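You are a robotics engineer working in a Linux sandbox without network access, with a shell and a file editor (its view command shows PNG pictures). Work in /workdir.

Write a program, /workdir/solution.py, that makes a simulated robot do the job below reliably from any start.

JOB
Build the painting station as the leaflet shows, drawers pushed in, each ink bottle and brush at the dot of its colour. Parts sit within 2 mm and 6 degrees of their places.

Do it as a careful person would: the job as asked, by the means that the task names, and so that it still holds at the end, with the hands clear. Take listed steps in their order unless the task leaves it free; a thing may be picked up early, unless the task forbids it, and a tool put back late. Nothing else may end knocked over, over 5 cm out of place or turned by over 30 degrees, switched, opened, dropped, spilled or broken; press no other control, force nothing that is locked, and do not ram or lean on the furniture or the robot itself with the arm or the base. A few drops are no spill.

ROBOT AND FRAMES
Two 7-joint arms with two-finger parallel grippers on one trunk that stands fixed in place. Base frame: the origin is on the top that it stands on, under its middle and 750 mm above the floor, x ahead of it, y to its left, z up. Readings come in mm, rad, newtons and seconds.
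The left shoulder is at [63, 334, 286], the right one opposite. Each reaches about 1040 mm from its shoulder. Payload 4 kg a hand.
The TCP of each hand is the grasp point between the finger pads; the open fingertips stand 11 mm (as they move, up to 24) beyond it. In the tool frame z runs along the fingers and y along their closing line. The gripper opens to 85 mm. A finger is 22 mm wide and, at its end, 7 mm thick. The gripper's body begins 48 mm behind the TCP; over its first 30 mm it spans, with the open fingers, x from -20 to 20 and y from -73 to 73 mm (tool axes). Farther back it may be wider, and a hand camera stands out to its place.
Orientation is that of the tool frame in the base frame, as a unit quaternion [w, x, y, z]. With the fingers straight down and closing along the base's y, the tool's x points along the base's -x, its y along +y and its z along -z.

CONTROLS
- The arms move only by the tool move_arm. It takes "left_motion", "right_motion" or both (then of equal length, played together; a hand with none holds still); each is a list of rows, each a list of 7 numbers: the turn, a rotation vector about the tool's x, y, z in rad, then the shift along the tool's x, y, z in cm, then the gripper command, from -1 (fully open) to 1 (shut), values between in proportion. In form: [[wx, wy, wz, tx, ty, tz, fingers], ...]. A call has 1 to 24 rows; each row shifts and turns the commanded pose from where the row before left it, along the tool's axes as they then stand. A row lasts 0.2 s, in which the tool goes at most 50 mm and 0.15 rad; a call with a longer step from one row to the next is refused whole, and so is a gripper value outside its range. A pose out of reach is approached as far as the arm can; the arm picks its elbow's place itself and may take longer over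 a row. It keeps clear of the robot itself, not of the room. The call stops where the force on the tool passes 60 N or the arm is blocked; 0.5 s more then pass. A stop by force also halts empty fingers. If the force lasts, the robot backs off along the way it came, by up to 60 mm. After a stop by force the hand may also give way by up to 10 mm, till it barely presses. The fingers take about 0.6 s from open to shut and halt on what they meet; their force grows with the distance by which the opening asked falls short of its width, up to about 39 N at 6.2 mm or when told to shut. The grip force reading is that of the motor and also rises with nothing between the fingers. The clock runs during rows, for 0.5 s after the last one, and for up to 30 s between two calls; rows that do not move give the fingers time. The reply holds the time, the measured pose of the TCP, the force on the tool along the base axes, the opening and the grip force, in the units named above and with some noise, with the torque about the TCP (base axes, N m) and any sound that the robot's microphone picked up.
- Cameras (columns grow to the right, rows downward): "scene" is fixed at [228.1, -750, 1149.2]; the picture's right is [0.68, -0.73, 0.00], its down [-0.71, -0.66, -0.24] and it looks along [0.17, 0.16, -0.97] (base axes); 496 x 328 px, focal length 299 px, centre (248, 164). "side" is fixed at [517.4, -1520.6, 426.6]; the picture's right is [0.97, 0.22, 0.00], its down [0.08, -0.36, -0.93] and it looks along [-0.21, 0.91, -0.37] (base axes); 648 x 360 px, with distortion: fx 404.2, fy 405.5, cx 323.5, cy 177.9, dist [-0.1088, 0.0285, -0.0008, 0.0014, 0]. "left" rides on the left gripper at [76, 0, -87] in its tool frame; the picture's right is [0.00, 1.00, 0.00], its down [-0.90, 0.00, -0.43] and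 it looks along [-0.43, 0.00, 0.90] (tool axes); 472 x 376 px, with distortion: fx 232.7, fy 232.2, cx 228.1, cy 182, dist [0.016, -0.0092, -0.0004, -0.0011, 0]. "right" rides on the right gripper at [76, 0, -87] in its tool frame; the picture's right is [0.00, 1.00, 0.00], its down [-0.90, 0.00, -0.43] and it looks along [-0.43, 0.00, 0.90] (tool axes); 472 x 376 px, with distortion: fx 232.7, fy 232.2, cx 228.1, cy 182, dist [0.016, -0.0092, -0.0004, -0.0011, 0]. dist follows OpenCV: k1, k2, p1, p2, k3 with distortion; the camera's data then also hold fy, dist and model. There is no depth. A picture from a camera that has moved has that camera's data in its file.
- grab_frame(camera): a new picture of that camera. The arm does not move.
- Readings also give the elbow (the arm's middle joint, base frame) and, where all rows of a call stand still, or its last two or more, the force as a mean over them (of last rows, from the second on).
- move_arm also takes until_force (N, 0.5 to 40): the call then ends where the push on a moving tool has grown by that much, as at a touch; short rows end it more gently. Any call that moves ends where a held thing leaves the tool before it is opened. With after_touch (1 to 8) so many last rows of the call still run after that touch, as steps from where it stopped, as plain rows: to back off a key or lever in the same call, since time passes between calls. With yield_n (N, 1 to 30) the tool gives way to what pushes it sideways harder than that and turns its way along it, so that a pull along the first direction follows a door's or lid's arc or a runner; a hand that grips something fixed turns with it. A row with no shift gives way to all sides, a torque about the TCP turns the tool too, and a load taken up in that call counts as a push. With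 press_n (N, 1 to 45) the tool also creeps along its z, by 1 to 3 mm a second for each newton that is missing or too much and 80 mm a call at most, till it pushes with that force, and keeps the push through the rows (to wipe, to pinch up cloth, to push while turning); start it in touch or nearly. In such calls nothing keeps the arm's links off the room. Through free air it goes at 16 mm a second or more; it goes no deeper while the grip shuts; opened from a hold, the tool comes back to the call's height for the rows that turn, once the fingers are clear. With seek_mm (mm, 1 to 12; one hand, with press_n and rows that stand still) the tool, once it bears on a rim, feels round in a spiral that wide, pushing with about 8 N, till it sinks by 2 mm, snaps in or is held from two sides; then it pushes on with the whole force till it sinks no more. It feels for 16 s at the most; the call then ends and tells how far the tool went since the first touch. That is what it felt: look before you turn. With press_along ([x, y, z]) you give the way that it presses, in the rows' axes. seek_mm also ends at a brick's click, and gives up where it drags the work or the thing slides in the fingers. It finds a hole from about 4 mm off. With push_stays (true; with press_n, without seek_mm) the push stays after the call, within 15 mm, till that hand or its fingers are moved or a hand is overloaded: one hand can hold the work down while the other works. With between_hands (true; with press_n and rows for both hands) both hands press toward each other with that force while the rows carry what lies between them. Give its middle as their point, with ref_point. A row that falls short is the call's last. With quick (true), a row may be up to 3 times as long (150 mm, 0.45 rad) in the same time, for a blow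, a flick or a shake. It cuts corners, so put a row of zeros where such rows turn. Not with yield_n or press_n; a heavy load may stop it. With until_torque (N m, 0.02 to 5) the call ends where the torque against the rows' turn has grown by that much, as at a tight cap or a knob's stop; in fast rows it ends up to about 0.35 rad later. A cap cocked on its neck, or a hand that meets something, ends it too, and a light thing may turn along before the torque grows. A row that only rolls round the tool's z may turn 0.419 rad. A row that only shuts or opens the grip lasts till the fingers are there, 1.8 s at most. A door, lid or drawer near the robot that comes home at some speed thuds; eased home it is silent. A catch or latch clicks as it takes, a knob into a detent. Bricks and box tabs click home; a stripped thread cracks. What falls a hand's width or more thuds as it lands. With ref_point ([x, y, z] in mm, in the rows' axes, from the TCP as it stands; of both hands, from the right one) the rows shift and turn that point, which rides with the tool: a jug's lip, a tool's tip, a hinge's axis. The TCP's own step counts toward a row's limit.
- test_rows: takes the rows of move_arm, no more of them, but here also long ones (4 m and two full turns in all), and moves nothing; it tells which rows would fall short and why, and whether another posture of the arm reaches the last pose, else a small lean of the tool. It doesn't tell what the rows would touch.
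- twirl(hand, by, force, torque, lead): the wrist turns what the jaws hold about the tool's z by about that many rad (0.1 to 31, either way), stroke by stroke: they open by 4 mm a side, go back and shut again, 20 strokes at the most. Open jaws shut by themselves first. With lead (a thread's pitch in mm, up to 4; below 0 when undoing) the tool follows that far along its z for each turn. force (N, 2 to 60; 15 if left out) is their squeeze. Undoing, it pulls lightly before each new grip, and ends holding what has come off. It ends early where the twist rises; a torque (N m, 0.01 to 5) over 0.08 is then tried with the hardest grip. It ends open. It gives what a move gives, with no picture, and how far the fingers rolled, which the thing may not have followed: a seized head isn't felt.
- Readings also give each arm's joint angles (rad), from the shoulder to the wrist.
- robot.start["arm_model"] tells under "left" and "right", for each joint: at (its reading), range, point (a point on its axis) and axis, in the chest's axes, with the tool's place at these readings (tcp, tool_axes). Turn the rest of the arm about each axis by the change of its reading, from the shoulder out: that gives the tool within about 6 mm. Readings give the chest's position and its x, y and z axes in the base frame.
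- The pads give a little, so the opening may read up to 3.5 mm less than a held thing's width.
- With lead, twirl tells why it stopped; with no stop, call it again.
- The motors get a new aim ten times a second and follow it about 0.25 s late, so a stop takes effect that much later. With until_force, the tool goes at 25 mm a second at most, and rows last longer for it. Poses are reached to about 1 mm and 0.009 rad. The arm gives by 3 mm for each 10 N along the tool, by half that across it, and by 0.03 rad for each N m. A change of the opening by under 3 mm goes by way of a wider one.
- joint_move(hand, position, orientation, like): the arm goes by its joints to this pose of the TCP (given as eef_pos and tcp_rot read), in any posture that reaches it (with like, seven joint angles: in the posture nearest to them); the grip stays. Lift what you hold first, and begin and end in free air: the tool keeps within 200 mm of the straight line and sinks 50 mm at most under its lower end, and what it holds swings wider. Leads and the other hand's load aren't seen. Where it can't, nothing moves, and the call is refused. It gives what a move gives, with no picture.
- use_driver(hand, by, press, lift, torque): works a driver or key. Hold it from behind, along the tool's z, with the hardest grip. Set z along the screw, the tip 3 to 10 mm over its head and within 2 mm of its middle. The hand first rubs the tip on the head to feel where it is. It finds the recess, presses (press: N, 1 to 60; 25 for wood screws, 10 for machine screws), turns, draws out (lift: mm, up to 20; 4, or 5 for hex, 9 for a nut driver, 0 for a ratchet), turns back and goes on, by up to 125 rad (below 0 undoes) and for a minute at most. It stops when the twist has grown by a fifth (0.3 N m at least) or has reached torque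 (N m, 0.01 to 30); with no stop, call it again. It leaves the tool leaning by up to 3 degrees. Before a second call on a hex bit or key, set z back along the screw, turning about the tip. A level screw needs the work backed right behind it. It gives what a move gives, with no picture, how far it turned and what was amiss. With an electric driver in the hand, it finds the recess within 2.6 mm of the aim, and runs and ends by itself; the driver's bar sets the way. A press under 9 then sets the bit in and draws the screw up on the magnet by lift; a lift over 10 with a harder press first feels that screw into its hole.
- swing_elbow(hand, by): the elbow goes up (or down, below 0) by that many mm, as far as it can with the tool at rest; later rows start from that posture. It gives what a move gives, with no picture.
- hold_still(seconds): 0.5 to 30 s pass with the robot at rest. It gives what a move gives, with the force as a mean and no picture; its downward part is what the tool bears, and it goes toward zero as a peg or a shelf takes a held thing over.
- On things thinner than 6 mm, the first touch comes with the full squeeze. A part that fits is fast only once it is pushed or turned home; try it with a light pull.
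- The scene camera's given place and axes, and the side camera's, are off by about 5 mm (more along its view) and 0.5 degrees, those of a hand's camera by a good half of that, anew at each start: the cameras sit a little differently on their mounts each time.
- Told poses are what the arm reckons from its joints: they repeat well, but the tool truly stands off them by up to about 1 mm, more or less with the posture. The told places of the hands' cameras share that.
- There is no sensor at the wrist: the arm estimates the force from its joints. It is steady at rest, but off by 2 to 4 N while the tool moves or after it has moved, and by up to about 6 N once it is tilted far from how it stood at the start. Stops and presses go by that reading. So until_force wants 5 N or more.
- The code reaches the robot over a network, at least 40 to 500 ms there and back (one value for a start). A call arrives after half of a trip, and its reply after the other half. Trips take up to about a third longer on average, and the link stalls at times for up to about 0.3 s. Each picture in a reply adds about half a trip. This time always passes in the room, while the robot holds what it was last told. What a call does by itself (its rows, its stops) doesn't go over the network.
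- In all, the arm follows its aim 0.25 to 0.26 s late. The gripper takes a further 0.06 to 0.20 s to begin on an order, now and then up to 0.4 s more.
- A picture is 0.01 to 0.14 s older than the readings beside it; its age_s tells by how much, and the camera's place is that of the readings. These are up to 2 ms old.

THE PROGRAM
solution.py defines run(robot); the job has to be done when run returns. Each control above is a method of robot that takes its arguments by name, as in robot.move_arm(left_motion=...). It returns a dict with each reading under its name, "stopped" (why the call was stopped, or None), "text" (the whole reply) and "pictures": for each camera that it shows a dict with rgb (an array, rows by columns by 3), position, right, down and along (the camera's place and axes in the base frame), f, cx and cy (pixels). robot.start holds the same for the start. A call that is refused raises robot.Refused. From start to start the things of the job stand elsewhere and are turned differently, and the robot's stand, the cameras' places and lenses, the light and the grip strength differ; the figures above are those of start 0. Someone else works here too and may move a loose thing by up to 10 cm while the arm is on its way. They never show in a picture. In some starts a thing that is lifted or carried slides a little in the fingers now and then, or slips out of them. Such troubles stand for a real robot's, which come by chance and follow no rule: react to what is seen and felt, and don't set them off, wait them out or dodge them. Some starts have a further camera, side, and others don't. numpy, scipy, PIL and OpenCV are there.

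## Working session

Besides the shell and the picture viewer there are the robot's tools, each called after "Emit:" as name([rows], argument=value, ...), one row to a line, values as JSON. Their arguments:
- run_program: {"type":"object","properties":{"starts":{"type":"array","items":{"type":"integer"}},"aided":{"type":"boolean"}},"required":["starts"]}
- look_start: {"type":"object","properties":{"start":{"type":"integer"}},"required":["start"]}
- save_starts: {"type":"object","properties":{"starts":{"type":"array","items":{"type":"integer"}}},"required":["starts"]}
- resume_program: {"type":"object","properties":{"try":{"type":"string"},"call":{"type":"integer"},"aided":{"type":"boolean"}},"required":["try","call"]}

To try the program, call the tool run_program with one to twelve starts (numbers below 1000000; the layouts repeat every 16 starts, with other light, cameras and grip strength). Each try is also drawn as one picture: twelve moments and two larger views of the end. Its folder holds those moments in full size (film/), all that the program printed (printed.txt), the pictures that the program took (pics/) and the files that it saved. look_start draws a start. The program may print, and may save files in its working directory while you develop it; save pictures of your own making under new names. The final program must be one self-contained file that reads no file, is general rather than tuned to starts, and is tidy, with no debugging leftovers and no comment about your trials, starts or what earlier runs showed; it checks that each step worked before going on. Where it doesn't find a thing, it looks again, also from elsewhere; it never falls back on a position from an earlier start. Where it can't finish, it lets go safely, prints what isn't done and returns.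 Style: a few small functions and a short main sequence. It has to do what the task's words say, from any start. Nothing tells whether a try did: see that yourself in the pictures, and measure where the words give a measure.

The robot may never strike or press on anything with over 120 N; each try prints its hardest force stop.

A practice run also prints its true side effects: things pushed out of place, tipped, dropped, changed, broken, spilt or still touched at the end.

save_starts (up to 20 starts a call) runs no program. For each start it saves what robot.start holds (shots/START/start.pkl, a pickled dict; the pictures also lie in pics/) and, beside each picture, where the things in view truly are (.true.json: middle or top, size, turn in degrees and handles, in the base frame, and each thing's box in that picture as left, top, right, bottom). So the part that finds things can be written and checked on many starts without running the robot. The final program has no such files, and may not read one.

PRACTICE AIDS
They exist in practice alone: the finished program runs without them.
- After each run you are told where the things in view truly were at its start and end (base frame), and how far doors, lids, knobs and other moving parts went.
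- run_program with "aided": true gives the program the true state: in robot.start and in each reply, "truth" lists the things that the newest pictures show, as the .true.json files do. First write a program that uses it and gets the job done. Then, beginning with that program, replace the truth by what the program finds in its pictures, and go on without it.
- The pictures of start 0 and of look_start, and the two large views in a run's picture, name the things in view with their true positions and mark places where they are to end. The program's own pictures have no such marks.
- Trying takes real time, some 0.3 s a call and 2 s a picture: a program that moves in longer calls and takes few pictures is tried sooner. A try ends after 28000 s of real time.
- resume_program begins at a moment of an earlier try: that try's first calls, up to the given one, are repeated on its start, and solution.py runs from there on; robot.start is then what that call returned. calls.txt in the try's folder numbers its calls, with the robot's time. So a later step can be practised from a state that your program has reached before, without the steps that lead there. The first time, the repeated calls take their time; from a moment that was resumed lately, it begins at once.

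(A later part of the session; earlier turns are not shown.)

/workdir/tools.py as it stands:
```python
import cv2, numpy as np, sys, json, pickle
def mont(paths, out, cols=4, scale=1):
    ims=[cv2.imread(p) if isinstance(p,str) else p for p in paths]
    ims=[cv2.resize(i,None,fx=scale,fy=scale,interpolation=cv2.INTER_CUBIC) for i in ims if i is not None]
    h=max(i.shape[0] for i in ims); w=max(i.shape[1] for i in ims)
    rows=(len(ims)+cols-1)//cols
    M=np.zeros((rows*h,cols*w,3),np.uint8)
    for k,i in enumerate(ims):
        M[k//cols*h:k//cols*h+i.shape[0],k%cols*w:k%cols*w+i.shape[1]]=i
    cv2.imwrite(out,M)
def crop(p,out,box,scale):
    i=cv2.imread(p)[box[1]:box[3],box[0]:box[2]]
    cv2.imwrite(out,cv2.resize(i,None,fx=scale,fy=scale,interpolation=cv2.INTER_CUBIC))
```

View /workdir/v/scenes.png

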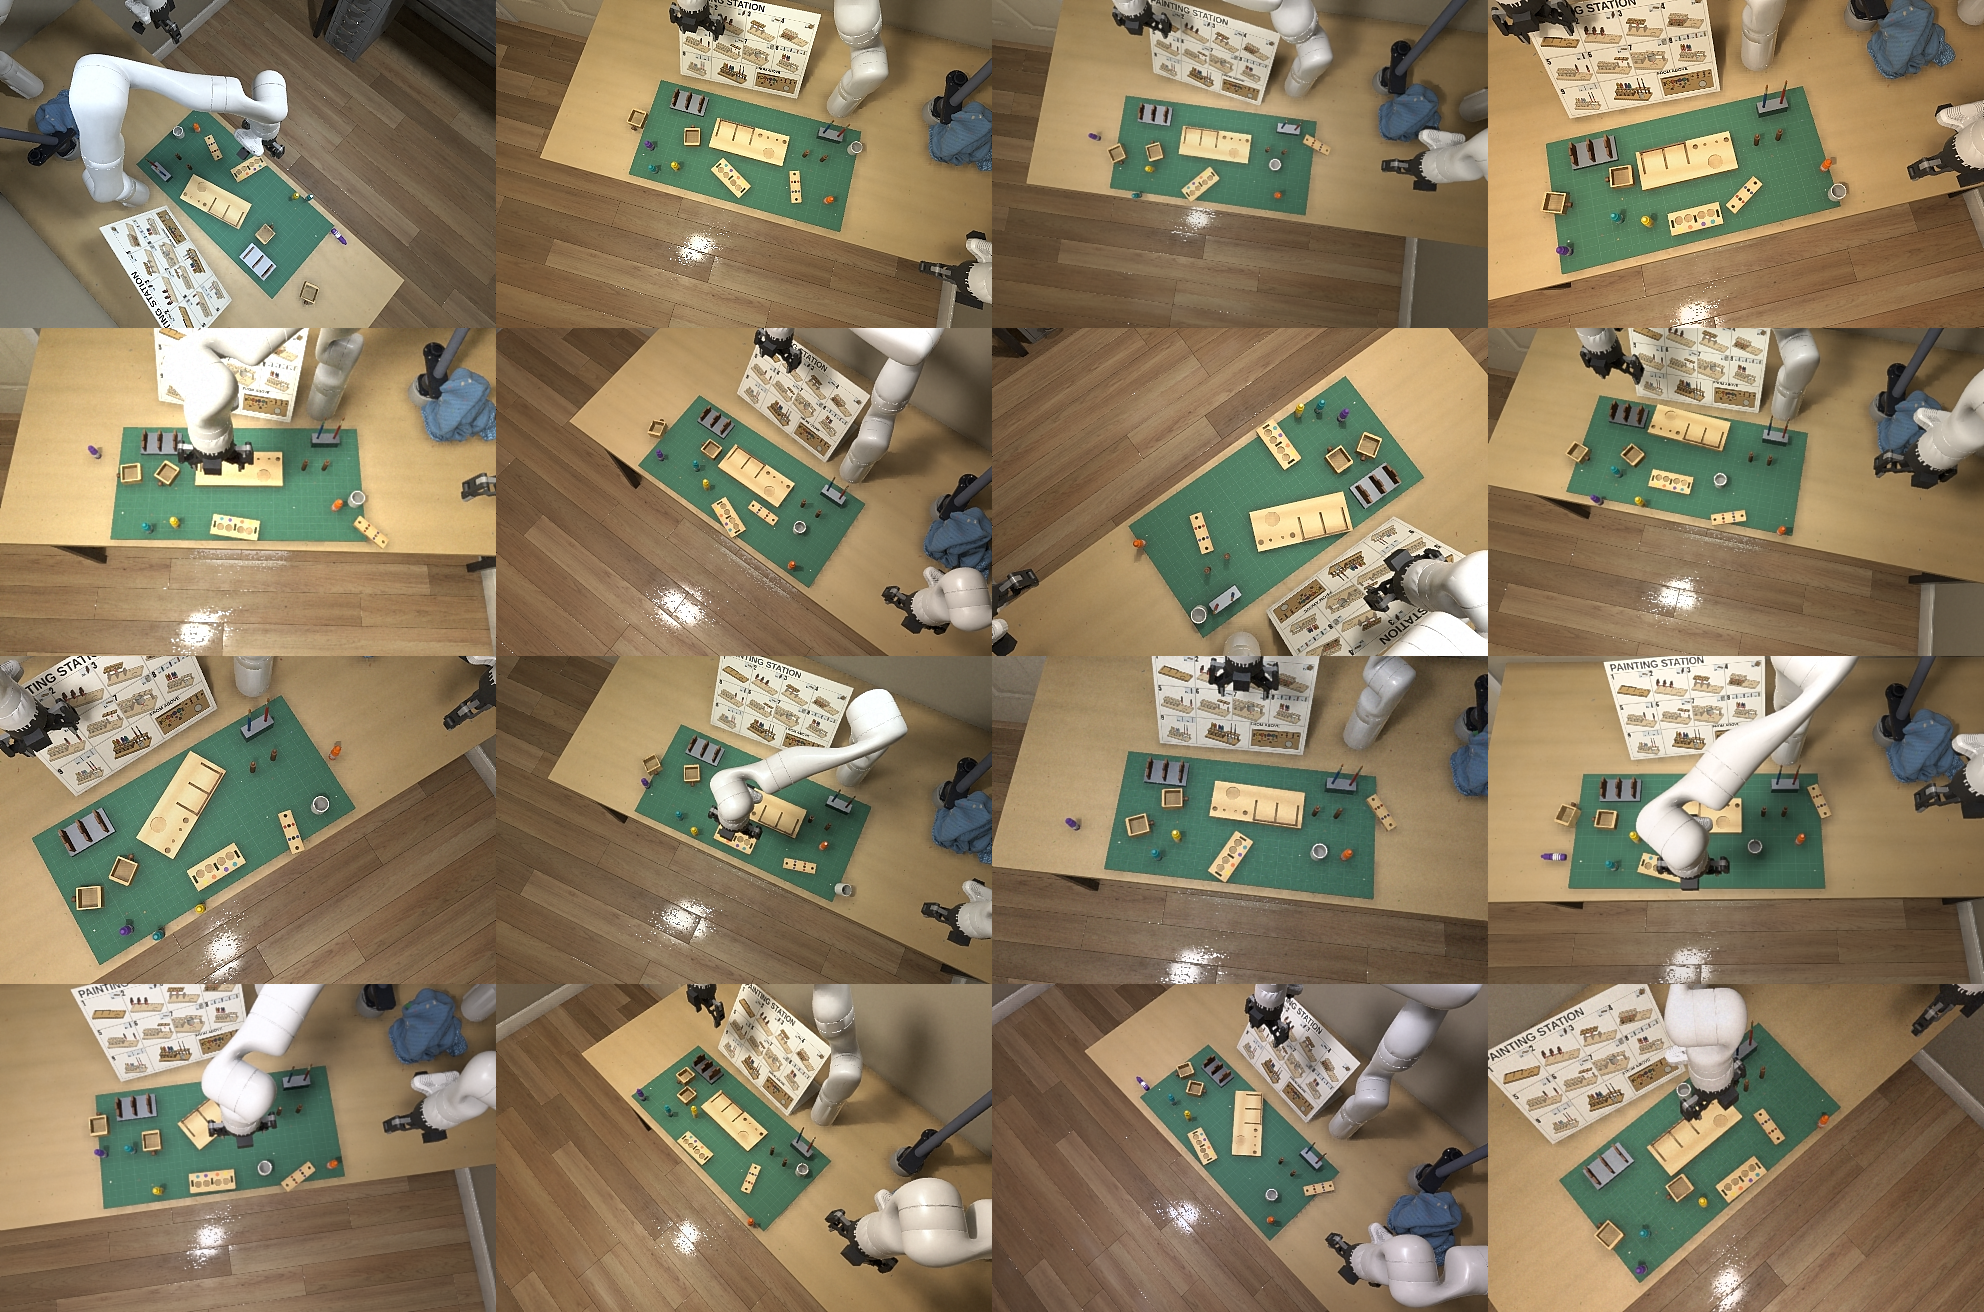

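View /workdir/v/a.png

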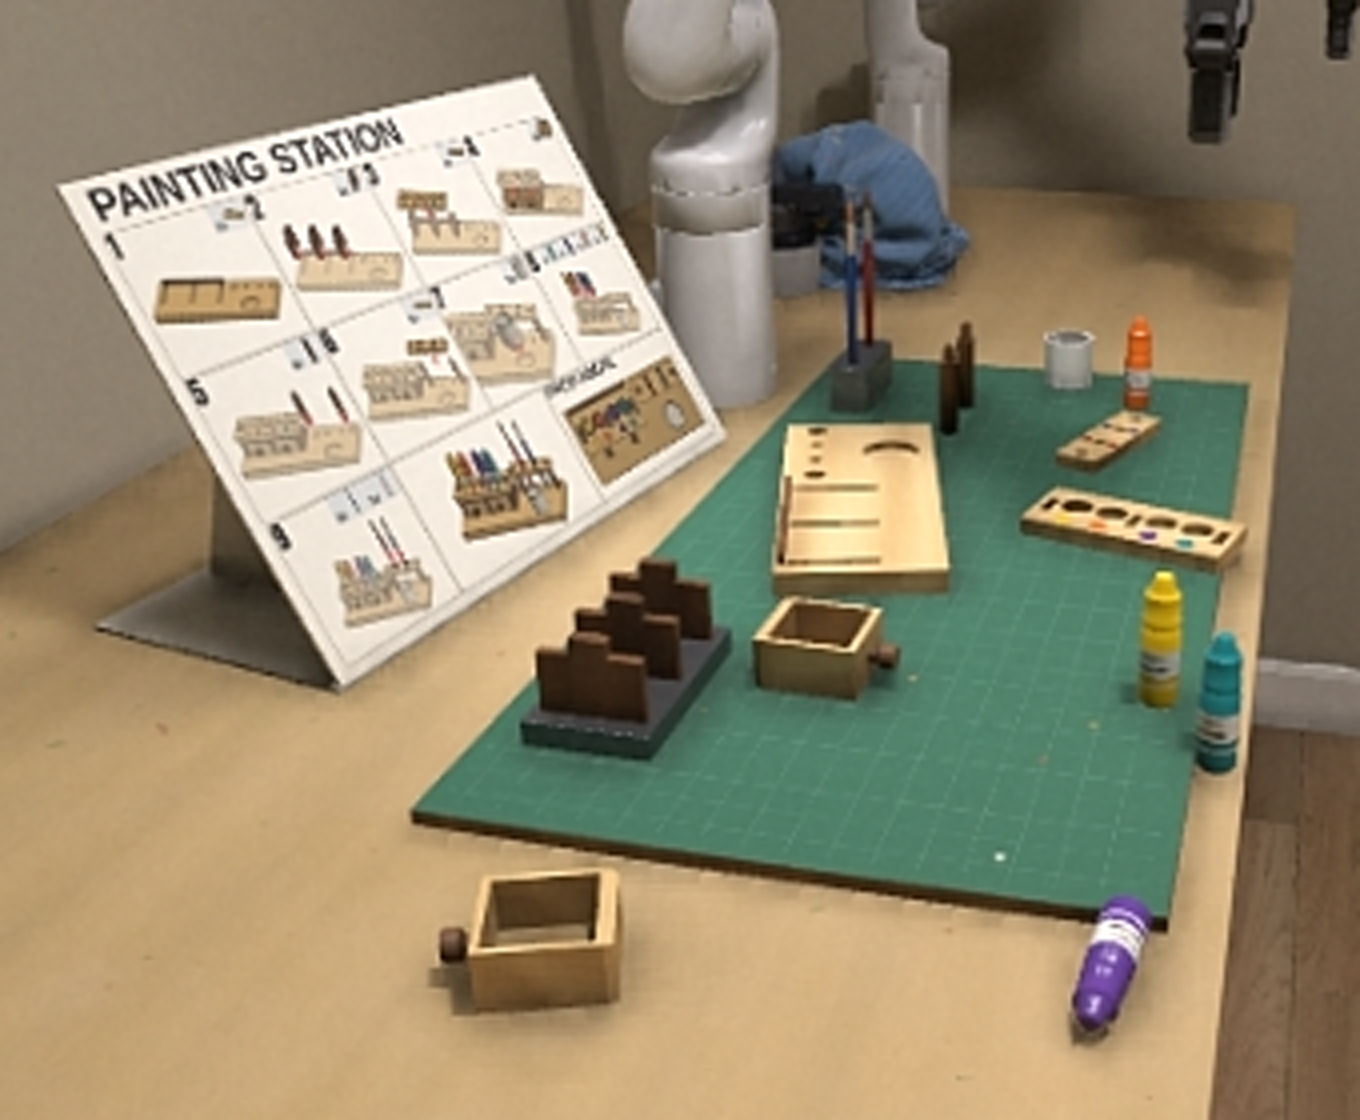

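View /workdir/v/b.png

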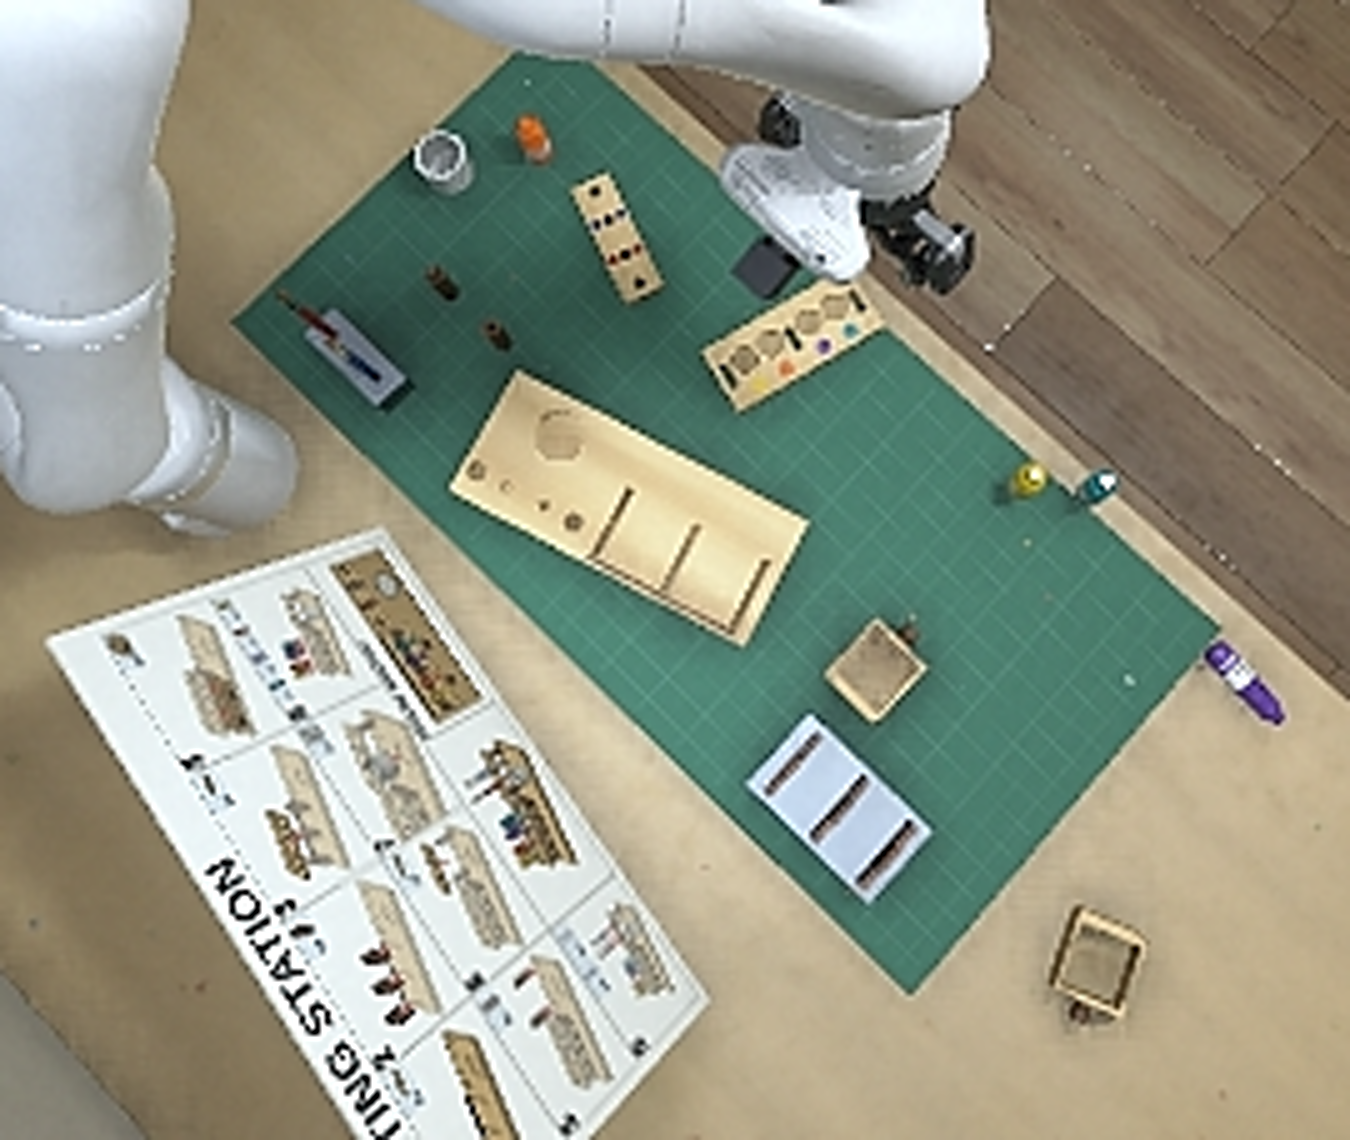

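```bash
cd /workdir; python3 -c "
import json,glob,pickle
for s in range(16):
    st=pickle.load(open(f'shots/{s}/start.pkl','rb'))
    print('==',s,'R',st['right_eef_pos'],st['right_tcp_rot'],'L',st['left_eef_pos'],'chest',st['chest position'], st['chest axes'][0], 'scene',st['pictures']['scene']['position'],st['pictures']['scene']['f'], 'side',st['pictures'].get('side',{}).get('position'), 'hand f',st['pictures']['right']['f'],st['pictures']['right']['rgb'].shape, st['arm_model']['right']['point'][0])
    seen={}
    for f in glob.glob(f'shots/{s}/pics/*.true.json'):
        for t in json.load(open(f))['things']:
            seen[(t['name'],tuple(t['centre']))]=t
    out=[]
    for k in sorted(seen):
        t=seen[k]; out.append('%s %s y%d t%d'%(t['name'].replace('station ','').replace(' ink bottle',''),[int(x) for x in t['centre']],t['yaw'],t['tilt']))
    print('; '.join(out))
"
```

```text
== 0 R [463.0, -593.8, 282.3] [0.0, 0.001, 1.0, 0.001] L [536.7, -88.5, 269.6] chest [-0.2, -0.0, 285.8] [1.0, 0.0, 0.0] scene [ 228.1 -750.  1149.2] 298.6 side [  517.4 -1520.6   426.6] hand f 232.7 (376, 472, 3) [60.0, -330.0, -128.3]
bottle deck [426, -574, 15] y-16 t0; brush rail [391, -416, 14] y70 t0; little drawer [237, -1042, 15] y-69 t0; little drawer [290, -789, 24] y89 t0; orange [400, -319, 45] y-35 t0; purple [465, -998, 10] y175 t90; rail post [270, -410, 43] y90 t0; rail post [270, -350, 43] y90 t0; red mop brush [185, -321, 94] y90 t0; base [246, -572, 21] y106 t0; upright [195, -880, 40] y90 t0; upright [195, -835, 40] y90 t0; upright [195, -790, 40] y90 t0; teal [495, -821, 36] y137 t0; water pot [340, -277, 29] y159 t0; yellow [462, -779, 45] y147 t0
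== 1 R [68.4, -805.6, 259.8] [0.001, 0.002, 1.0, -0.001] L [538.6, -72.8, 311.1] chest [-0.1, -0.1, 285.8] [1.0, 0.0, 0.0] scene [ 577.2 -539.2 1131.8] 343.4 side [  762.5 -1361.    515.4] hand f 232.7 (376, 472, 3) [60.0, -330.0, -128.3]
bottle deck [409, -627, 15] y-121 t0; brush rail [381, -415, 14] y18 t0; little drawer [301, -990, 15] y85 t0; little drawer [305, -789, 24] y-74 t0; orange [399, -305, 45] y-9 t0; purple [379, -912, 45] y-50 t0; rail post [270, -410, 43] y90 t0; rail post [270, -350, 43] y90 t0; red mop brush [185, -321, 94] y90 t0; base [275, -600, 21] y90 t0; upright [195, -880, 40] y90 t0; upright [195, -835, 40] y90 t0; upright [195, -790, 40] y90 t0; teal [451, -875, 45] y-131 t0; water pot [207, -256, 29] y-12 t0; yellow [423, -808, 45] y175 t0
== 2 R [69.4, -805.5, 296.8] [0.0, 0.0, 1.0, 0.0] L [369.4, -74.8, 337.0] chest [-0.2, 0.0, 285.7] [1.0, -0.0002, 0.0] scene [ 482.8 -481.9 1139.1] 311.3 side [1110.3   44.3  380.6] hand f 232.7 (376, 472, 3) [60.0, -330.0, -128.3]
bottle deck [475, -632, 15] y-43 t0; brush rail [275, -231, 13] y71 t8; little drawer [376, -814, 24] y-66 t0; little drawer [412, -942, 24] y123 t0; orange [476, -353, 45] y-134 t0; purple [358, -1035, 36] y-28 t0; rail post [320, -410, 43] y90 t0; rail post [320, -350, 43] y90 t0; red mop brush [235, -321, 94] y90 t0; base [325, -600, 21] y90 t0; upright [245, -880, 40] y90 t0; upright [245, -835, 40] y90 t0; upright [245, -790, 40] y90 t0; teal [546, -849, 36] y99 t0; water pot [370, -377, 29] y69 t0; yellow [447, -814, 45] y108 t0
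== 3 R [68.6, -805.6, 291.5] [0.0, 0.0, 1.0, 0.0] L [535.0, -93.3, 267.6] chest [0.2, 0.2, 285.8] [1.0, 0.0, 0.0] scene [ 656.2 -525.4 1065.6] 413.3 side [  798.6 -1307.    446.9] hand f 232.7 (376, 472, 3) [60.0, -330.0, -128.3]
bottle deck [481, -595, 15] y91 t0; brush rail [449, -460, 14] y124 t0; little drawer [333, -765, 24] y-4 t0; little drawer [365, -927, 24] y161 t0; orange [426, -241, 45] y-59 t0; purple [490, -918, 45] y-84 t0; rail post [318, -337, 43] y91 t0; rail post [319, -397, 43] y91 t0; red mop brush [233, -309, 94] y91 t0; base [326, -587, 21] y91 t0; upright [248, -778, 40] y91 t0; upright [249, -868, 40] y91 t0; upright [249, -823, 40] y91 t0; teal [439, -782, 45] y-72 t0; water pot [499, -231, 29] y48 t0; yellow [465, -710, 45] y89 t0
== 4 R [394.9, -614.6, 341.4] [0.0, 0.001, 1.0, 0.0] L [452.8, -74.1, 360.4] chest [0.0, -0.0, 285.8] [1.0, -0.0002, 0.0] scene [ 696.4 -548.  1090.7] 390.6 side [833.6 267.1 398.8] hand f 232.7 (376, 472, 3) [60.0, -330.0, -128.3]
bottle deck [453, -586, 15] y-98 t0; brush rail [457, -204, 12] y51 t8; little drawer [304, -900, 24] y9 t0; little drawer [305, -792, 24] y58 t0; orange [389, -302, 45] y50 t0; purple [240, -1008, 36] y-9 t0; rail post [268, -330, 43] y91 t0; rail post [269, -390, 43] y91 t0; red mop brush [183, -302, 94] y91 t0; base [277, -580, 21] y91 t0; upright [200, -771, 40] y91 t0; upright [201, -816, 40] y91 t0; upright [202, -861, 40] y91 t0; teal [465, -826, 45] y-88 t0; water pot [366, -244, 29] y-132 t0; yellow [449, -751, 45] y115 t0
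== 5 R [69.5, -679.1, 359.6] [0.001, 0.001, 1.0, 0.0] L [458.3, -27.6, 359.9] chest [0.1, -0.1, 285.9] [1.0, 0.0, 0.0] scene [ 746.8 -289.7 1444.3] 443.4 side [  862.6 -1641.6   715.2] hand f 232.7 (376, 472, 3) [60.0, -330.0, -128.3]
bottle deck [456, -575, 15] y68 t0; brush rail [375, -491, 14] y-90 t0; little drawer [297, -777, 24] y-1 t0; little drawer [341, -979, 19] y-71 t9; orange [467, -313, 45] y87 t0; purple [424, -895, 45] y-134 t0; rail post [273, -340, 43] y90 t0; rail post [274, -400, 43] y90 t0; red mop brush [188, -311, 94] y90 t0; base [280, -589, 21] y90 t0; upright [202, -870, 40] y90 t0; upright [202, -825, 40] y90 t0; upright [202, -780, 40] y90 t0; teal [382, -770, 45] y128 t0; water pot [350, -363, 29] y34 t0; yellow [415, -699, 45] y-110 t0
== 6 R [62.3, -676.9, 318.1] [0.0, 0.0, 1.0, 0.0] L [452.0, -84.2, 309.6] chest [-0.0, -0.0, 285.7] [1.0, -0.0002, 0.0] scene [ 268.5 -486.4 1093.7] 408.8 side [  539.1 -1334.5   553.4] hand f 232.7 (376, 472, 3) [60.0, -330.0, -128.3]
bottle deck [432, -726, 15] y-2 t0; brush rail [362, -422, 14] y163 t0; little drawer [283, -908, 24] y-149 t0; little drawer [310, -827, 24] y89 t0; orange [431, -280, 45] y-108 t0; purple [390, -906, 45] y79 t0; rail post [274, -441, 43] y89 t0; rail post [276, -381, 43] y89 t0; red mop brush [191, -350, 94] y89 t0; base [233, -648, 21] y66 t0; upright [191, -910, 40] y89 t0; upright [192, -865, 40] y89 t0; upright [192, -820, 40] y89 t0; teal [446, -871, 45] y44 t0; water pot [199, -300, 29] y-173 t0; yellow [470, -821, 45] y-50 t0
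== 7 R [206.0, -781.3, 266.0] [0.001, 0.0, 1.0, -0.001] L [369.8, -71.2, 340.2] chest [0.1, 0.1, 285.8] [1.0, -0.0002, 0.0] scene [ 682.3 -379.6 1071.7] 347.2 side [851.8 212.5 547. ] hand f 232.7 (376, 472, 3) [60.0, -330.0, -128.3]
bottle deck [392, -641, 15] y89 t0; brush rail [469, -441, 14] y109 t0; little drawer [329, -785, 24] y-29 t0; little drawer [359, -948, 24] y161 t0; orange [482, -278, 45] y-34 t0; purple [496, -845, 36] y-138 t0; rail post [270, -410, 43] y90 t0; rail post [270, -350, 43] y90 t0; red mop brush [185, -321, 94] y90 t0; base [199, -627, 21] y-94 t0; upright [195, -880, 40] y90 t0; upright [195, -835, 40] y90 t0; upright [195, -790, 40] y90 t0; teal [400, -808, 45] y49 t0; water pot [363, -488, 29] y12 t0; yellow [479, -710, 45] y130 t0
== 8 R [67.4, -805.1, 253.4] [0.0, 0.0, 1.0, 0.0] L [451.5, -89.8, 288.9] chest [-0.0, -0.1, 285.7] [1.0, -0.0002, 0.0] scene [ 518.1 -633.7 1103.9] 446.9 side [895.4 190.2 429.2] hand f 232.7 (376, 472, 3) [60.0, -330.0, -128.3]
bottle deck [430, -660, 15] y90 t0; brush rail [452, -461, 14] y-13 t0; little drawer [321, -846, 24] y-143 t0; little drawer [335, -957, 24] y-27 t0; orange [342, -265, 36] y21 t0; purple [450, -909, 45] y-62 t0; rail post [270, -460, 43] y90 t0; rail post [270, -400, 43] y90 t0; red mop brush [185, -371, 94] y90 t0; base [255, -654, 21] y-61 t0; upright [195, -930, 40] y90 t0; upright [195, -885, 40] y90 t0; upright [195, -840, 40] y90 t0; teal [498, -854, 36] y121 t0; water pot [434, -369, 29] y63 t0; yellow [496, -741, 36] y64 t0
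== 9 R [451.5, -573.1, 290.5] [0.001, -0.001, 1.0, -0.001] L [459.7, -8.0, 361.1] chest [0.1, 0.0, 285.8] [1.0, -0.0002, 0.0] scene [ 684.  -437.9 1478.9] 450.6 side [913.6 284.6 394.3] hand f 232.7 (376, 472, 3) [60.0, -330.0, -128.3]
bottle deck [432, -590, 15] y90 t0; brush rail [425, -362, 14] y-76 t0; little drawer [299, -813, 24] y119 t0; little drawer [322, -952, 22] y142 t10; orange [337, -318, 45] y9 t0; purple [391, -939, 45] y-14 t0; rail post [272, -390, 43] y90 t0; rail post [272, -330, 43] y90 t0; red mop brush [187, -301, 94] y90 t0; base [299, -539, 21] y-89 t0; upright [197, -860, 40] y90 t0; upright [197, -815, 40] y90 t0; upright [197, -770, 40] y90 t0; teal [443, -786, 45] y129 t0; water pot [438, -207, 25] y-6 t23; yellow [470, -717, 45] y78 t0
== 10 R [168.2, -662.7, 334.2] [0.0, 0.0, 1.0, 0.0] L [459.9, -15.9, 360.4] chest [0.1, -0.0, 285.9] [1.0, -0.0002, 0.0] scene [ 715.2 -603.9 1167.1] 436.0 side [899.3 263.7 545.4] hand f 232.7 (376, 472, 3) [60.0, -330.0, -128.3]
bottle deck [466, -664, 15] y152 t0; brush rail [297, -264, 12] y38 t9; little drawer [324, -835, 24] y-171 t0; little drawer [409, -917, 24] y-158 t0; orange [435, -362, 45] y62 t0; purple [427, -1100, 36] y18 t0; rail post [322, -449, 43] y90 t0; rail post [322, -389, 43] y90 t0; red mop brush [237, -359, 94] y90 t0; base [314, -608, 21] y-92 t0; upright [245, -918, 40] y90 t0; upright [246, -873, 40] y90 t0; upright [246, -828, 40] y90 t0; teal [489, -857, 45] y55 t0; water pot [433, -433, 29] y91 t0; yellow [433, -812, 45] y-175 t0
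== 11 R [476.4, -574.6, 257.2] [0.0, 0.001, 1.0, 0.0] L [369.5, -70.6, 360.7] chest [-0.0, -0.0, 285.8] [1.0, -0.0002, 0.0] scene [ 627.5 -482.5 1105.1] 385.0 side [  862.  -1316.3   463. ] hand f 232.7 (376, 472, 3) [60.0, -330.0, -128.3]
bottle deck [423, -694, 15] y-105 t0; brush rail [229, -240, 14] y20 t0; little drawer [259, -978, 20] y-111 t10; little drawer [281, -870, 24] y-6 t0; orange [352, -307, 45] y-62 t0; purple [386, -1011, 10] y-3 t90; rail post [267, -407, 43] y89 t0; rail post [268, -347, 43] y89 t0; red mop brush [184, -317, 94] y89 t0; base [270, -597, 21] y89 t0; upright [187, -876, 40] y89 t0; upright [187, -831, 40] y89 t0; upright [188, -786, 40] y89 t0; teal [419, -831, 45] y21 t0; water pot [371, -435, 29] y-31 t0; yellow [340, -771, 45] y-2 t0
== 12 R [415.9, -468.3, 282.8] [0.0, 0.0, 1.0, 0.002] L [452.2, -83.7, 255.2] chest [-0.0, 0.1, 285.9] [1.0, -0.0002, 0.0] scene [ 584.5 -475.4 1083.4] 361.2 side [ 1120.6 -1508.8   485.8] hand f 232.7 (376, 472, 3) [60.0, -330.0, -128.3]
bottle deck [500, -574, 15] y-91 t0; brush rail [520, -321, 14] y120 t0; little drawer [286, -889, 24] y-89 t0; little drawer [366, -736, 24] y90 t0; orange [500, -221, 45] y-19 t0; purple [379, -883, 45] y-42 t0; rail post [323, -351, 43] y90 t0; rail post [323, -291, 43] y90 t0; red mop brush [238, -262, 94] y90 t0; base [291, -522, 21] y123 t0; upright [249, -821, 40] y90 t0; upright [249, -776, 40] y90 t0; upright [249, -731, 40] y90 t0; teal [379, -797, 45] y-134 t0; water pot [484, -417, 29] y102 t0; yellow [510, -728, 45] y-155 t0
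== 13 R [206.8, -781.5, 274.2] [0.0, 0.0, 1.0, 0.0] L [459.7, -26.3, 360.1] chest [-0.1, -0.1, 285.8] [1.0, -0.0002, 0.0] scene [ 665.4 -152.7 1054.1] 309.3 side [991.1 294.5 404.2] hand f 232.7 (376, 472, 3) [60.0, -330.0, -128.3]
bottle deck [500, -562, 15] y-88 t0; brush rail [435, -342, 14] y-158 t0; little drawer [335, -814, 24] y88 t0; little drawer [375, -743, 24] y-88 t0; orange [543, -235, 36] y36 t0; purple [508, -857, 45] y-109 t0; rail post [316, -296, 43] y90 t0; rail post [317, -356, 43] y90 t0; red mop brush [231, -268, 94] y90 t0; base [322, -546, 21] y90 t0; upright [243, -737, 40] y90 t0; upright [244, -827, 40] y90 t0; upright [244, -782, 40] y90 t0; teal [477, -732, 45] y-78 t0; water pot [292, -236, 29] y166 t0; yellow [411, -662, 45] y-162 t0
== 14 R [168.8, -662.3, 336.4] [0.0, -0.001, 1.0, 0.0] L [451.6, -86.9, 270.5] chest [0.1, -0.1, 285.8] [1.0, -0.0002, 0.0] scene [ 609.5 -306.7 1083.4] 309.6 side [ 1024.2 -1267.4   383.6] hand f 232.7 (376, 472, 3) [60.0, -330.0, -128.3]
bottle deck [485, -633, 15] y-105 t0; brush rail [294, -236, 14] y148 t0; little drawer [336, -905, 24] y68 t0; little drawer [350, -813, 24] y-147 t0; orange [496, -277, 45] y147 t0; purple [482, -987, 10] y-2 t90; rail post [325, -394, 43] y89 t0; rail post [326, -334, 43] y89 t0; red mop brush [242, -303, 94] y89 t0; base [303, -583, 21] y43 t0; upright [239, -862, 40] y89 t0; upright [240, -817, 40] y89 t0; upright [241, -773, 40] y89 t0; teal [449, -837, 45] y139 t0; water pot [434, -334, 29] y88 t0; yellow [449, -747, 45] y119 t0
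== 15 R [379.3, -512.1, 315.5] [0.002, 0.0, 1.0, 0.0] L [541.8, -45.6, 324.8] chest [0.2, 0.0, 285.8] [1.0, -0.0002, 0.0] scene [ 612.8 -677.7 1090.1] 407.4 side [ 1121.8 -1546.4   439.6] hand f 232.7 (376, 472, 3) [60.0, -330.0, -128.3]
bottle deck [505, -540, 15] y88 t0; brush rail [445, -385, 14] y174 t0; little drawer [386, -891, 24] y-82 t0; little drawer [417, -686, 24] y-3 t0; orange [534, -271, 45] y153 t0; purple [515, -879, 45] y-111 t0; rail post [320, -360, 43] y90 t0; rail post [320, -300, 43] y90 t0; red mop brush [235, -271, 94] y90 t0; base [325, -550, 21] y90 t0; upright [245, -830, 40] y90 t0; upright [245, -785, 40] y90 t0; upright [245, -740, 40] y90 t0; teal [452, -818, 45] y125 t0; water pot [219, -500, 29] y123 t0; yellow [488, -657, 45] y-20 t0
```

Emit:
look_start(start=3)

```text
time: 0.0
left_eef_pos: [535.0, -93.3, 267.6]
left_tcp_rot: [-0.001, 0.0, 1.0, 0.001]
left_ft_force: [0.0, 0.0, 0.0]
left_ft_torque: [0.0, 0.0, 0.0]
left_width: 85.2
left_finger_force: 0.1
left_joint angles: [0.747, 0.874, 0.073, 0.628, -0.056, 1.642, 2.436]
left_elbow: [300.9, 114.1, 556.1]
right_eef_pos: [68.6, -805.6, 291.5]
right_tcp_rot: [0.0, 0.0, 1.0, 0.0]
right_ft_force: [0.0, 0.0, 0.0]
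right_ft_torque: [0.0, 0.0, 0.0]
right_width: 85.2
right_finger_force: 0.1
right_joint angles: [-1.241, 0.431, 0.49, 1.396, -0.202, 1.365, -1.408]
right_elbow: [111.8, -500.8, 666.9]
chest position: [0.2, 0.2, 285.8]
chest axes: [[1.0, 0.0, 0.0], [0.0, 1.0, 0.0], [0.0, 0.0, 1.0]]
pictures: runs/002_start3/pics/000_scene.png, runs/002_start3/pics/000_right.png, runs/002_start3/pics/000_left.png, runs/002_start3/pics/000_side.png
```

```bash
cd /workdir; python3 -c "
from tools import *
mont(['shots/%d/pics/000_side.png'%i for i in (1,2,3,4,7,8,11,14,13)],'v/sides.png',3)
crop('shots/1/pics/000_scene.png','v/b.png',(120,0,400,240),5)
"
```

```text
(no output)
```

View /workdir/v/sides.png

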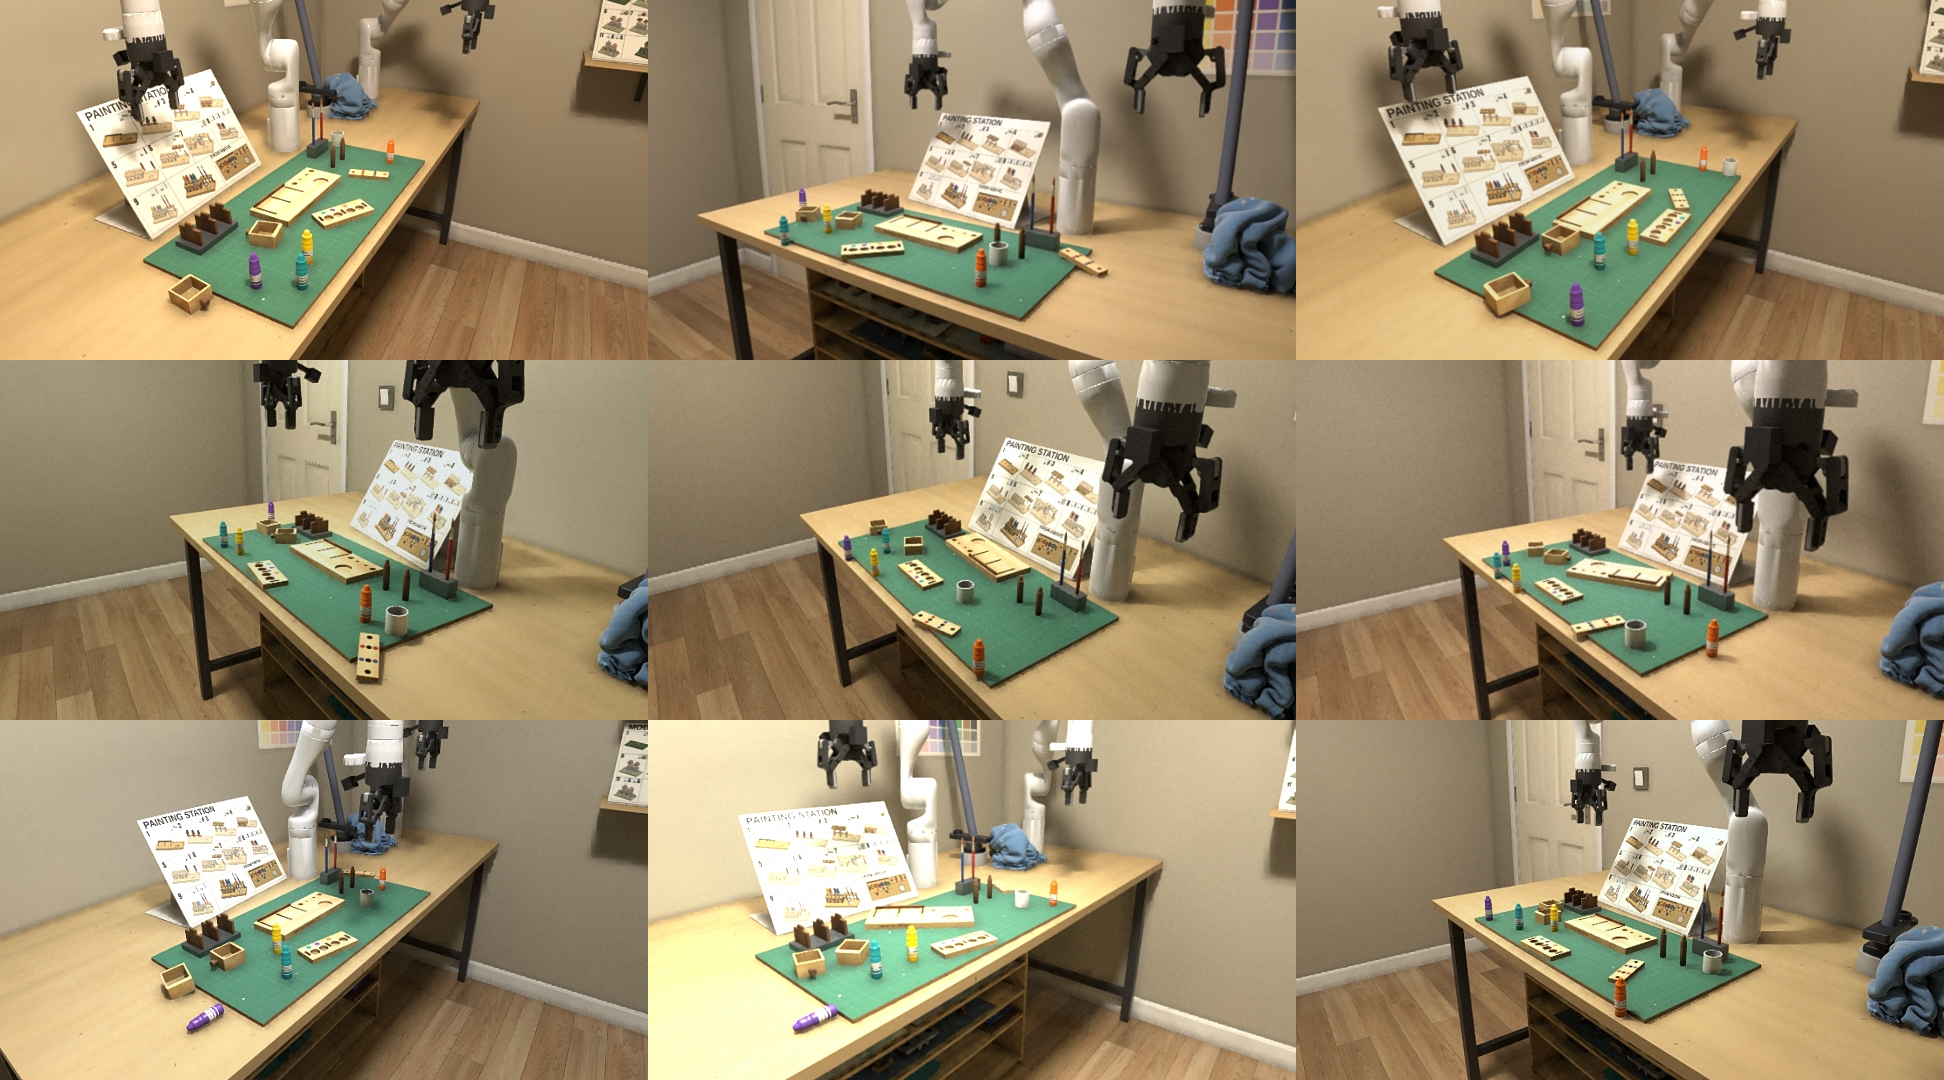

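View /workdir/v/b.png

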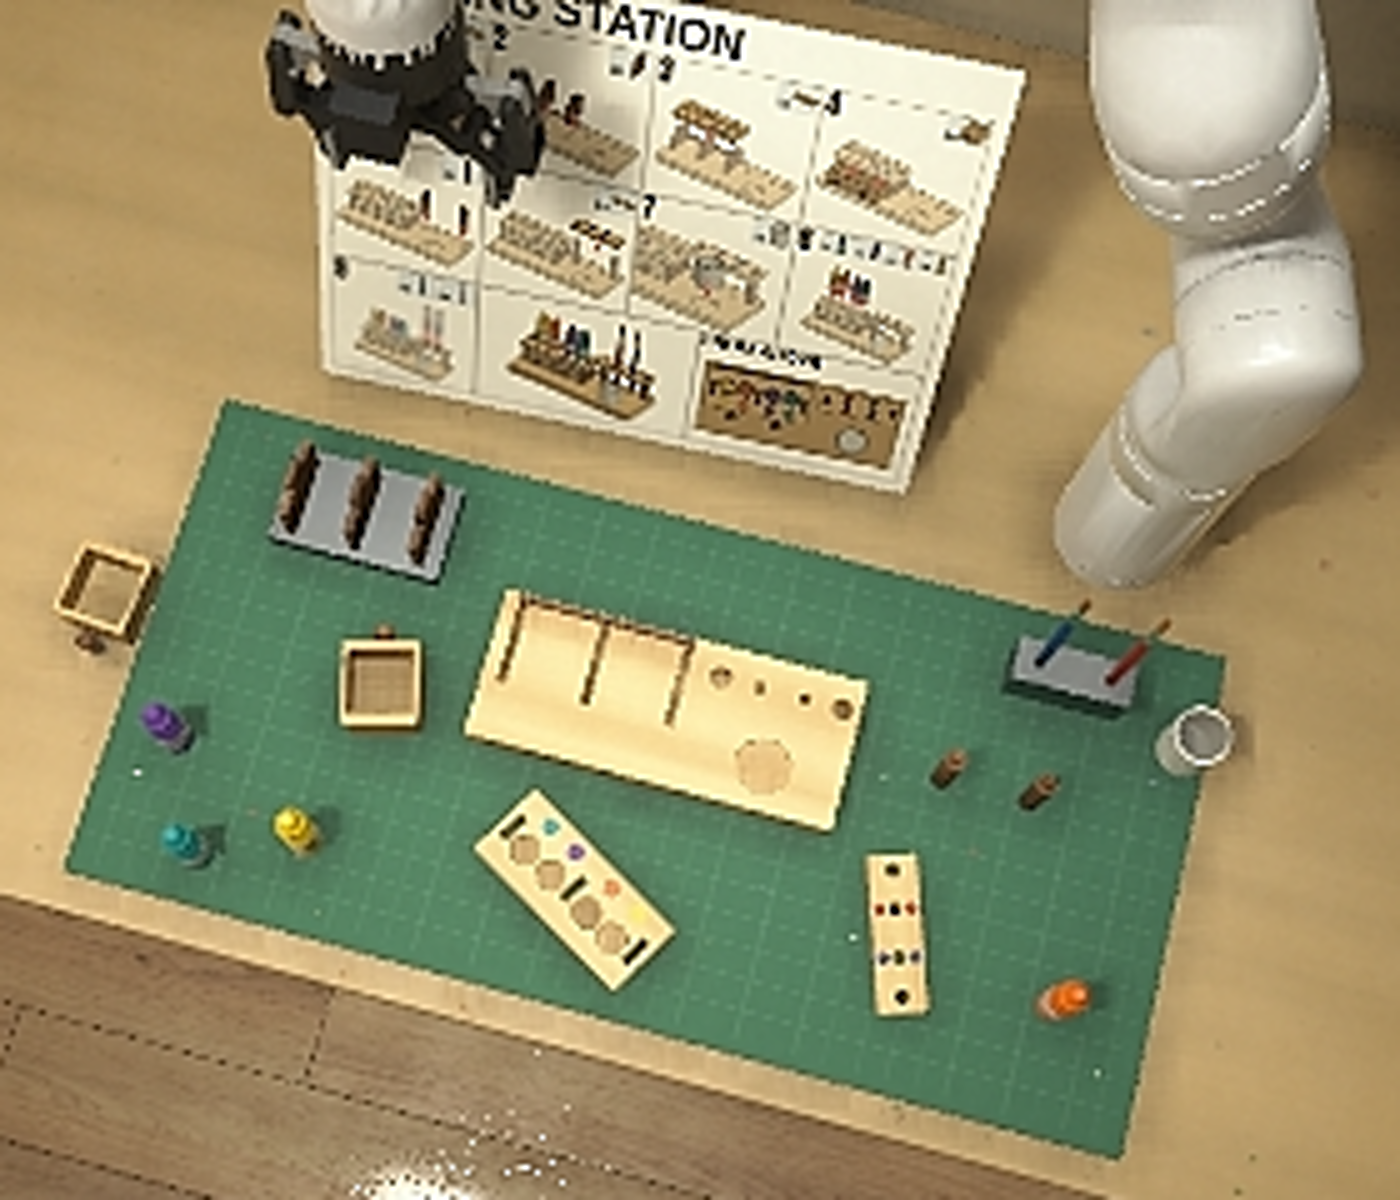

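```bash
cd /workdir; cat >> tools.py <<'E'
def ray(p,u,v):
    K=np.array([[p['f'],0,p['cx']],[0,p.get('fy',p['f']),p['cy']],[0,0,1.]])
    d=np.array(p.get('dist',np.zeros(5)),float)
    x,y=cv2.undistortPoints(np.array([[[u,v]]],float),K,d)[0,0]
    r=x*np.array(p['right'])+y*np.array(p['down'])+np.array(p['along'])
    return r/np.linalg.norm(r)
def onz(p,u,v,z):
    r=ray(p,u,v); o=np.array(p['position']); return o+r*(z-o[2])/r[2]
def tri(obs):
    A=np.zeros((3,3));b=np.zeros(3)
    for p,u,v in obs:
        r=ray(p,u,v);M=np.eye(3)-np.outer(r,r);A+=M;b+=M@np.array(p['position'])
    return np.linalg.solve(A,b)
E
python3 -c "
from tools import *
s=pickle.load(open('shots/1/start.pkl','rb'))['pictures']
p=s['scene']
print(onz(p,185.6,74.4,0),onz(p,301,98.6,0))
print(tri([(p,325,14),(s['side'],214,68)]))
for u,v in [(225,400),(1225,658),(1122,1160),(65,870)]: print(onz(p,120+u/5,v/5,9))
for u,v in [(0,895),(1240,1199)]: print(onz(p,120+u/5,v/5,0))
"

```

```text
[  83.7949277  -903.83790953    0.        ] [  65.79062253 -484.65948346    0.        ]
[ -65.4167738  -486.56570695  274.4946152 ]
[ 127.21528175 -964.75007141    9.        ]
[ 129.75520865 -246.5104232     9.        ]
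[ 477.97077975 -245.6376058     9.        ]
[ 476.23420904 -962.55780779    9.        ]
[ 5.02854410e+02 -1.00226560e+03 -2.27373675e-13]
[ 481.46636312 -164.93511967    0.        ]
```

```bash
cd /workdir; mkdir -p dev; cat > dev/lib0.py <<'E'
import numpy as np, pickle, os, time
from scipy.spatial.transform import Rotation as Rot
def Rq(q): return Rot.from_quat([q[1],q[2],q[3],q[0]]).as_matrix()
def qR(R):
    q=Rot.from_matrix(R).as_quat(); return [float(q[3]),float(q[0]),float(q[1]),float(q[2])]
DOWN=np.diag([-1.,1,-1])
def Rz(a): return Rot.from_euler('z',a,degrees=True).as_matrix()
def Ry(a): return Rot.from_euler('y',a,degrees=True).as_matrix()
def Rx(a): return Rot.from_euler('x',a,degrees=True).as_matrix()
CAMP=np.array([76.,0,-87]); CAMA=np.array([-0.4306,0,0.9025])
class Arm:
    def __init__(s,robot):
        s.r=robot; s.grip=-1; s.upd(robot.start); s.n=0
    def upd(s,o):
        s.o=o; s.p=np.array(o['right_eef_pos']); s.R=Rq(o['right_tcp_rot']); return o
    def rows(s,p,R,step=45,turn=0.14,p0=None,R0=None):
        p0=s.p if p0 is None else p0; R0=s.R if R0 is None else R0
        w=Rot.from_matrix(R0.T@R).as_rotvec(); d=np.array(p)-p0
        n=max(1,int(np.ceil(max(np.linalg.norm(d)/step,np.linalg.norm(w)/turn))))
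        out=[]
        for i in range(n):
            Ri=R0@Rot.from_rotvec(w*i/n).as_matrix()
            out.append([*map(float,w/n),*map(float,Ri.T@d/n/10),s.grip])
        return out
    def go(s,p,R=None,**k):
        R=s.R if R is None else R
        rows=s.rows(p,R,k.pop('step',45))
        for i in range(0,len(rows),24):
            o=s.upd(s.r.move_arm(right_motion=rows[i:i+24],**k))
        print('go',np.round(p,1),'->',s.p,'err',np.round(s.p-p,1),round(np.degrees(Rot.from_matrix(s.R.T@R).magnitude()),2),o['stopped'],o['right_joint angles'],list(o['pictures']),o['time'])
        return o
    def look(s,target,dist,R):
        cam=np.array(target)-R@CAMA*dist
        s.go(cam-R@CAMP,R)
        return s.snap()
    def snap(s,cam='right'):
        o=s.r.grab_frame(camera=cam); s.upd(o)
        pickle.dump(o,open('o%03d.pkl'%s.n,'wb')); s.n+=1
        return o
E
cat dev/lib0.py > solution.py; cat >> solution.py <<'E'
def run(robot):
    print(os.getcwd(), os.listdir('.'), os.path.exists('/workdir/tools.py'), [m for m in dir(robot) if m[0]!='_'])
    a=Arm(robot)
    o=a.go(a.p+[0,0,80])
    print(o['text'])
    a.go([350,-700,350],DOWN)
    print(robot.test_rows(right_motion=[[0,0,3.14,0,0,0,-1]])['text'])
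    print(robot.test_rows(right_motion=[[0,0,-3.14,0,0,0,-1]])['text'])
    a.go([350,-700,350],Rz(-90)@DOWN)
    a.go([350,-700,350],Rz(-179)@DOWN)
    R=Ry(40)@Rz(180)@DOWN
    print(R, R@CAMA)
    b=np.array([75.,-694,0]); up=np.array([-131,0,275.]); side=np.array([-18,419,0.])
    a.look(b+up*.55,300,R)
    for v,us in ((0.78,(-.36,-.12,.12,.36)),(0.52,(.36,.12,-.12,-.36))):
        for u in us:
            a.look(b+up*v+side*u,160,R)
    R=Ry(20)@Rz(180)@DOWN
    for u in (-.36,-.05,.3):
        a.look(b+up*.2+side*u,170,R)
    a.go([300,-600,300],R)
E
```

```text
(no output)
```

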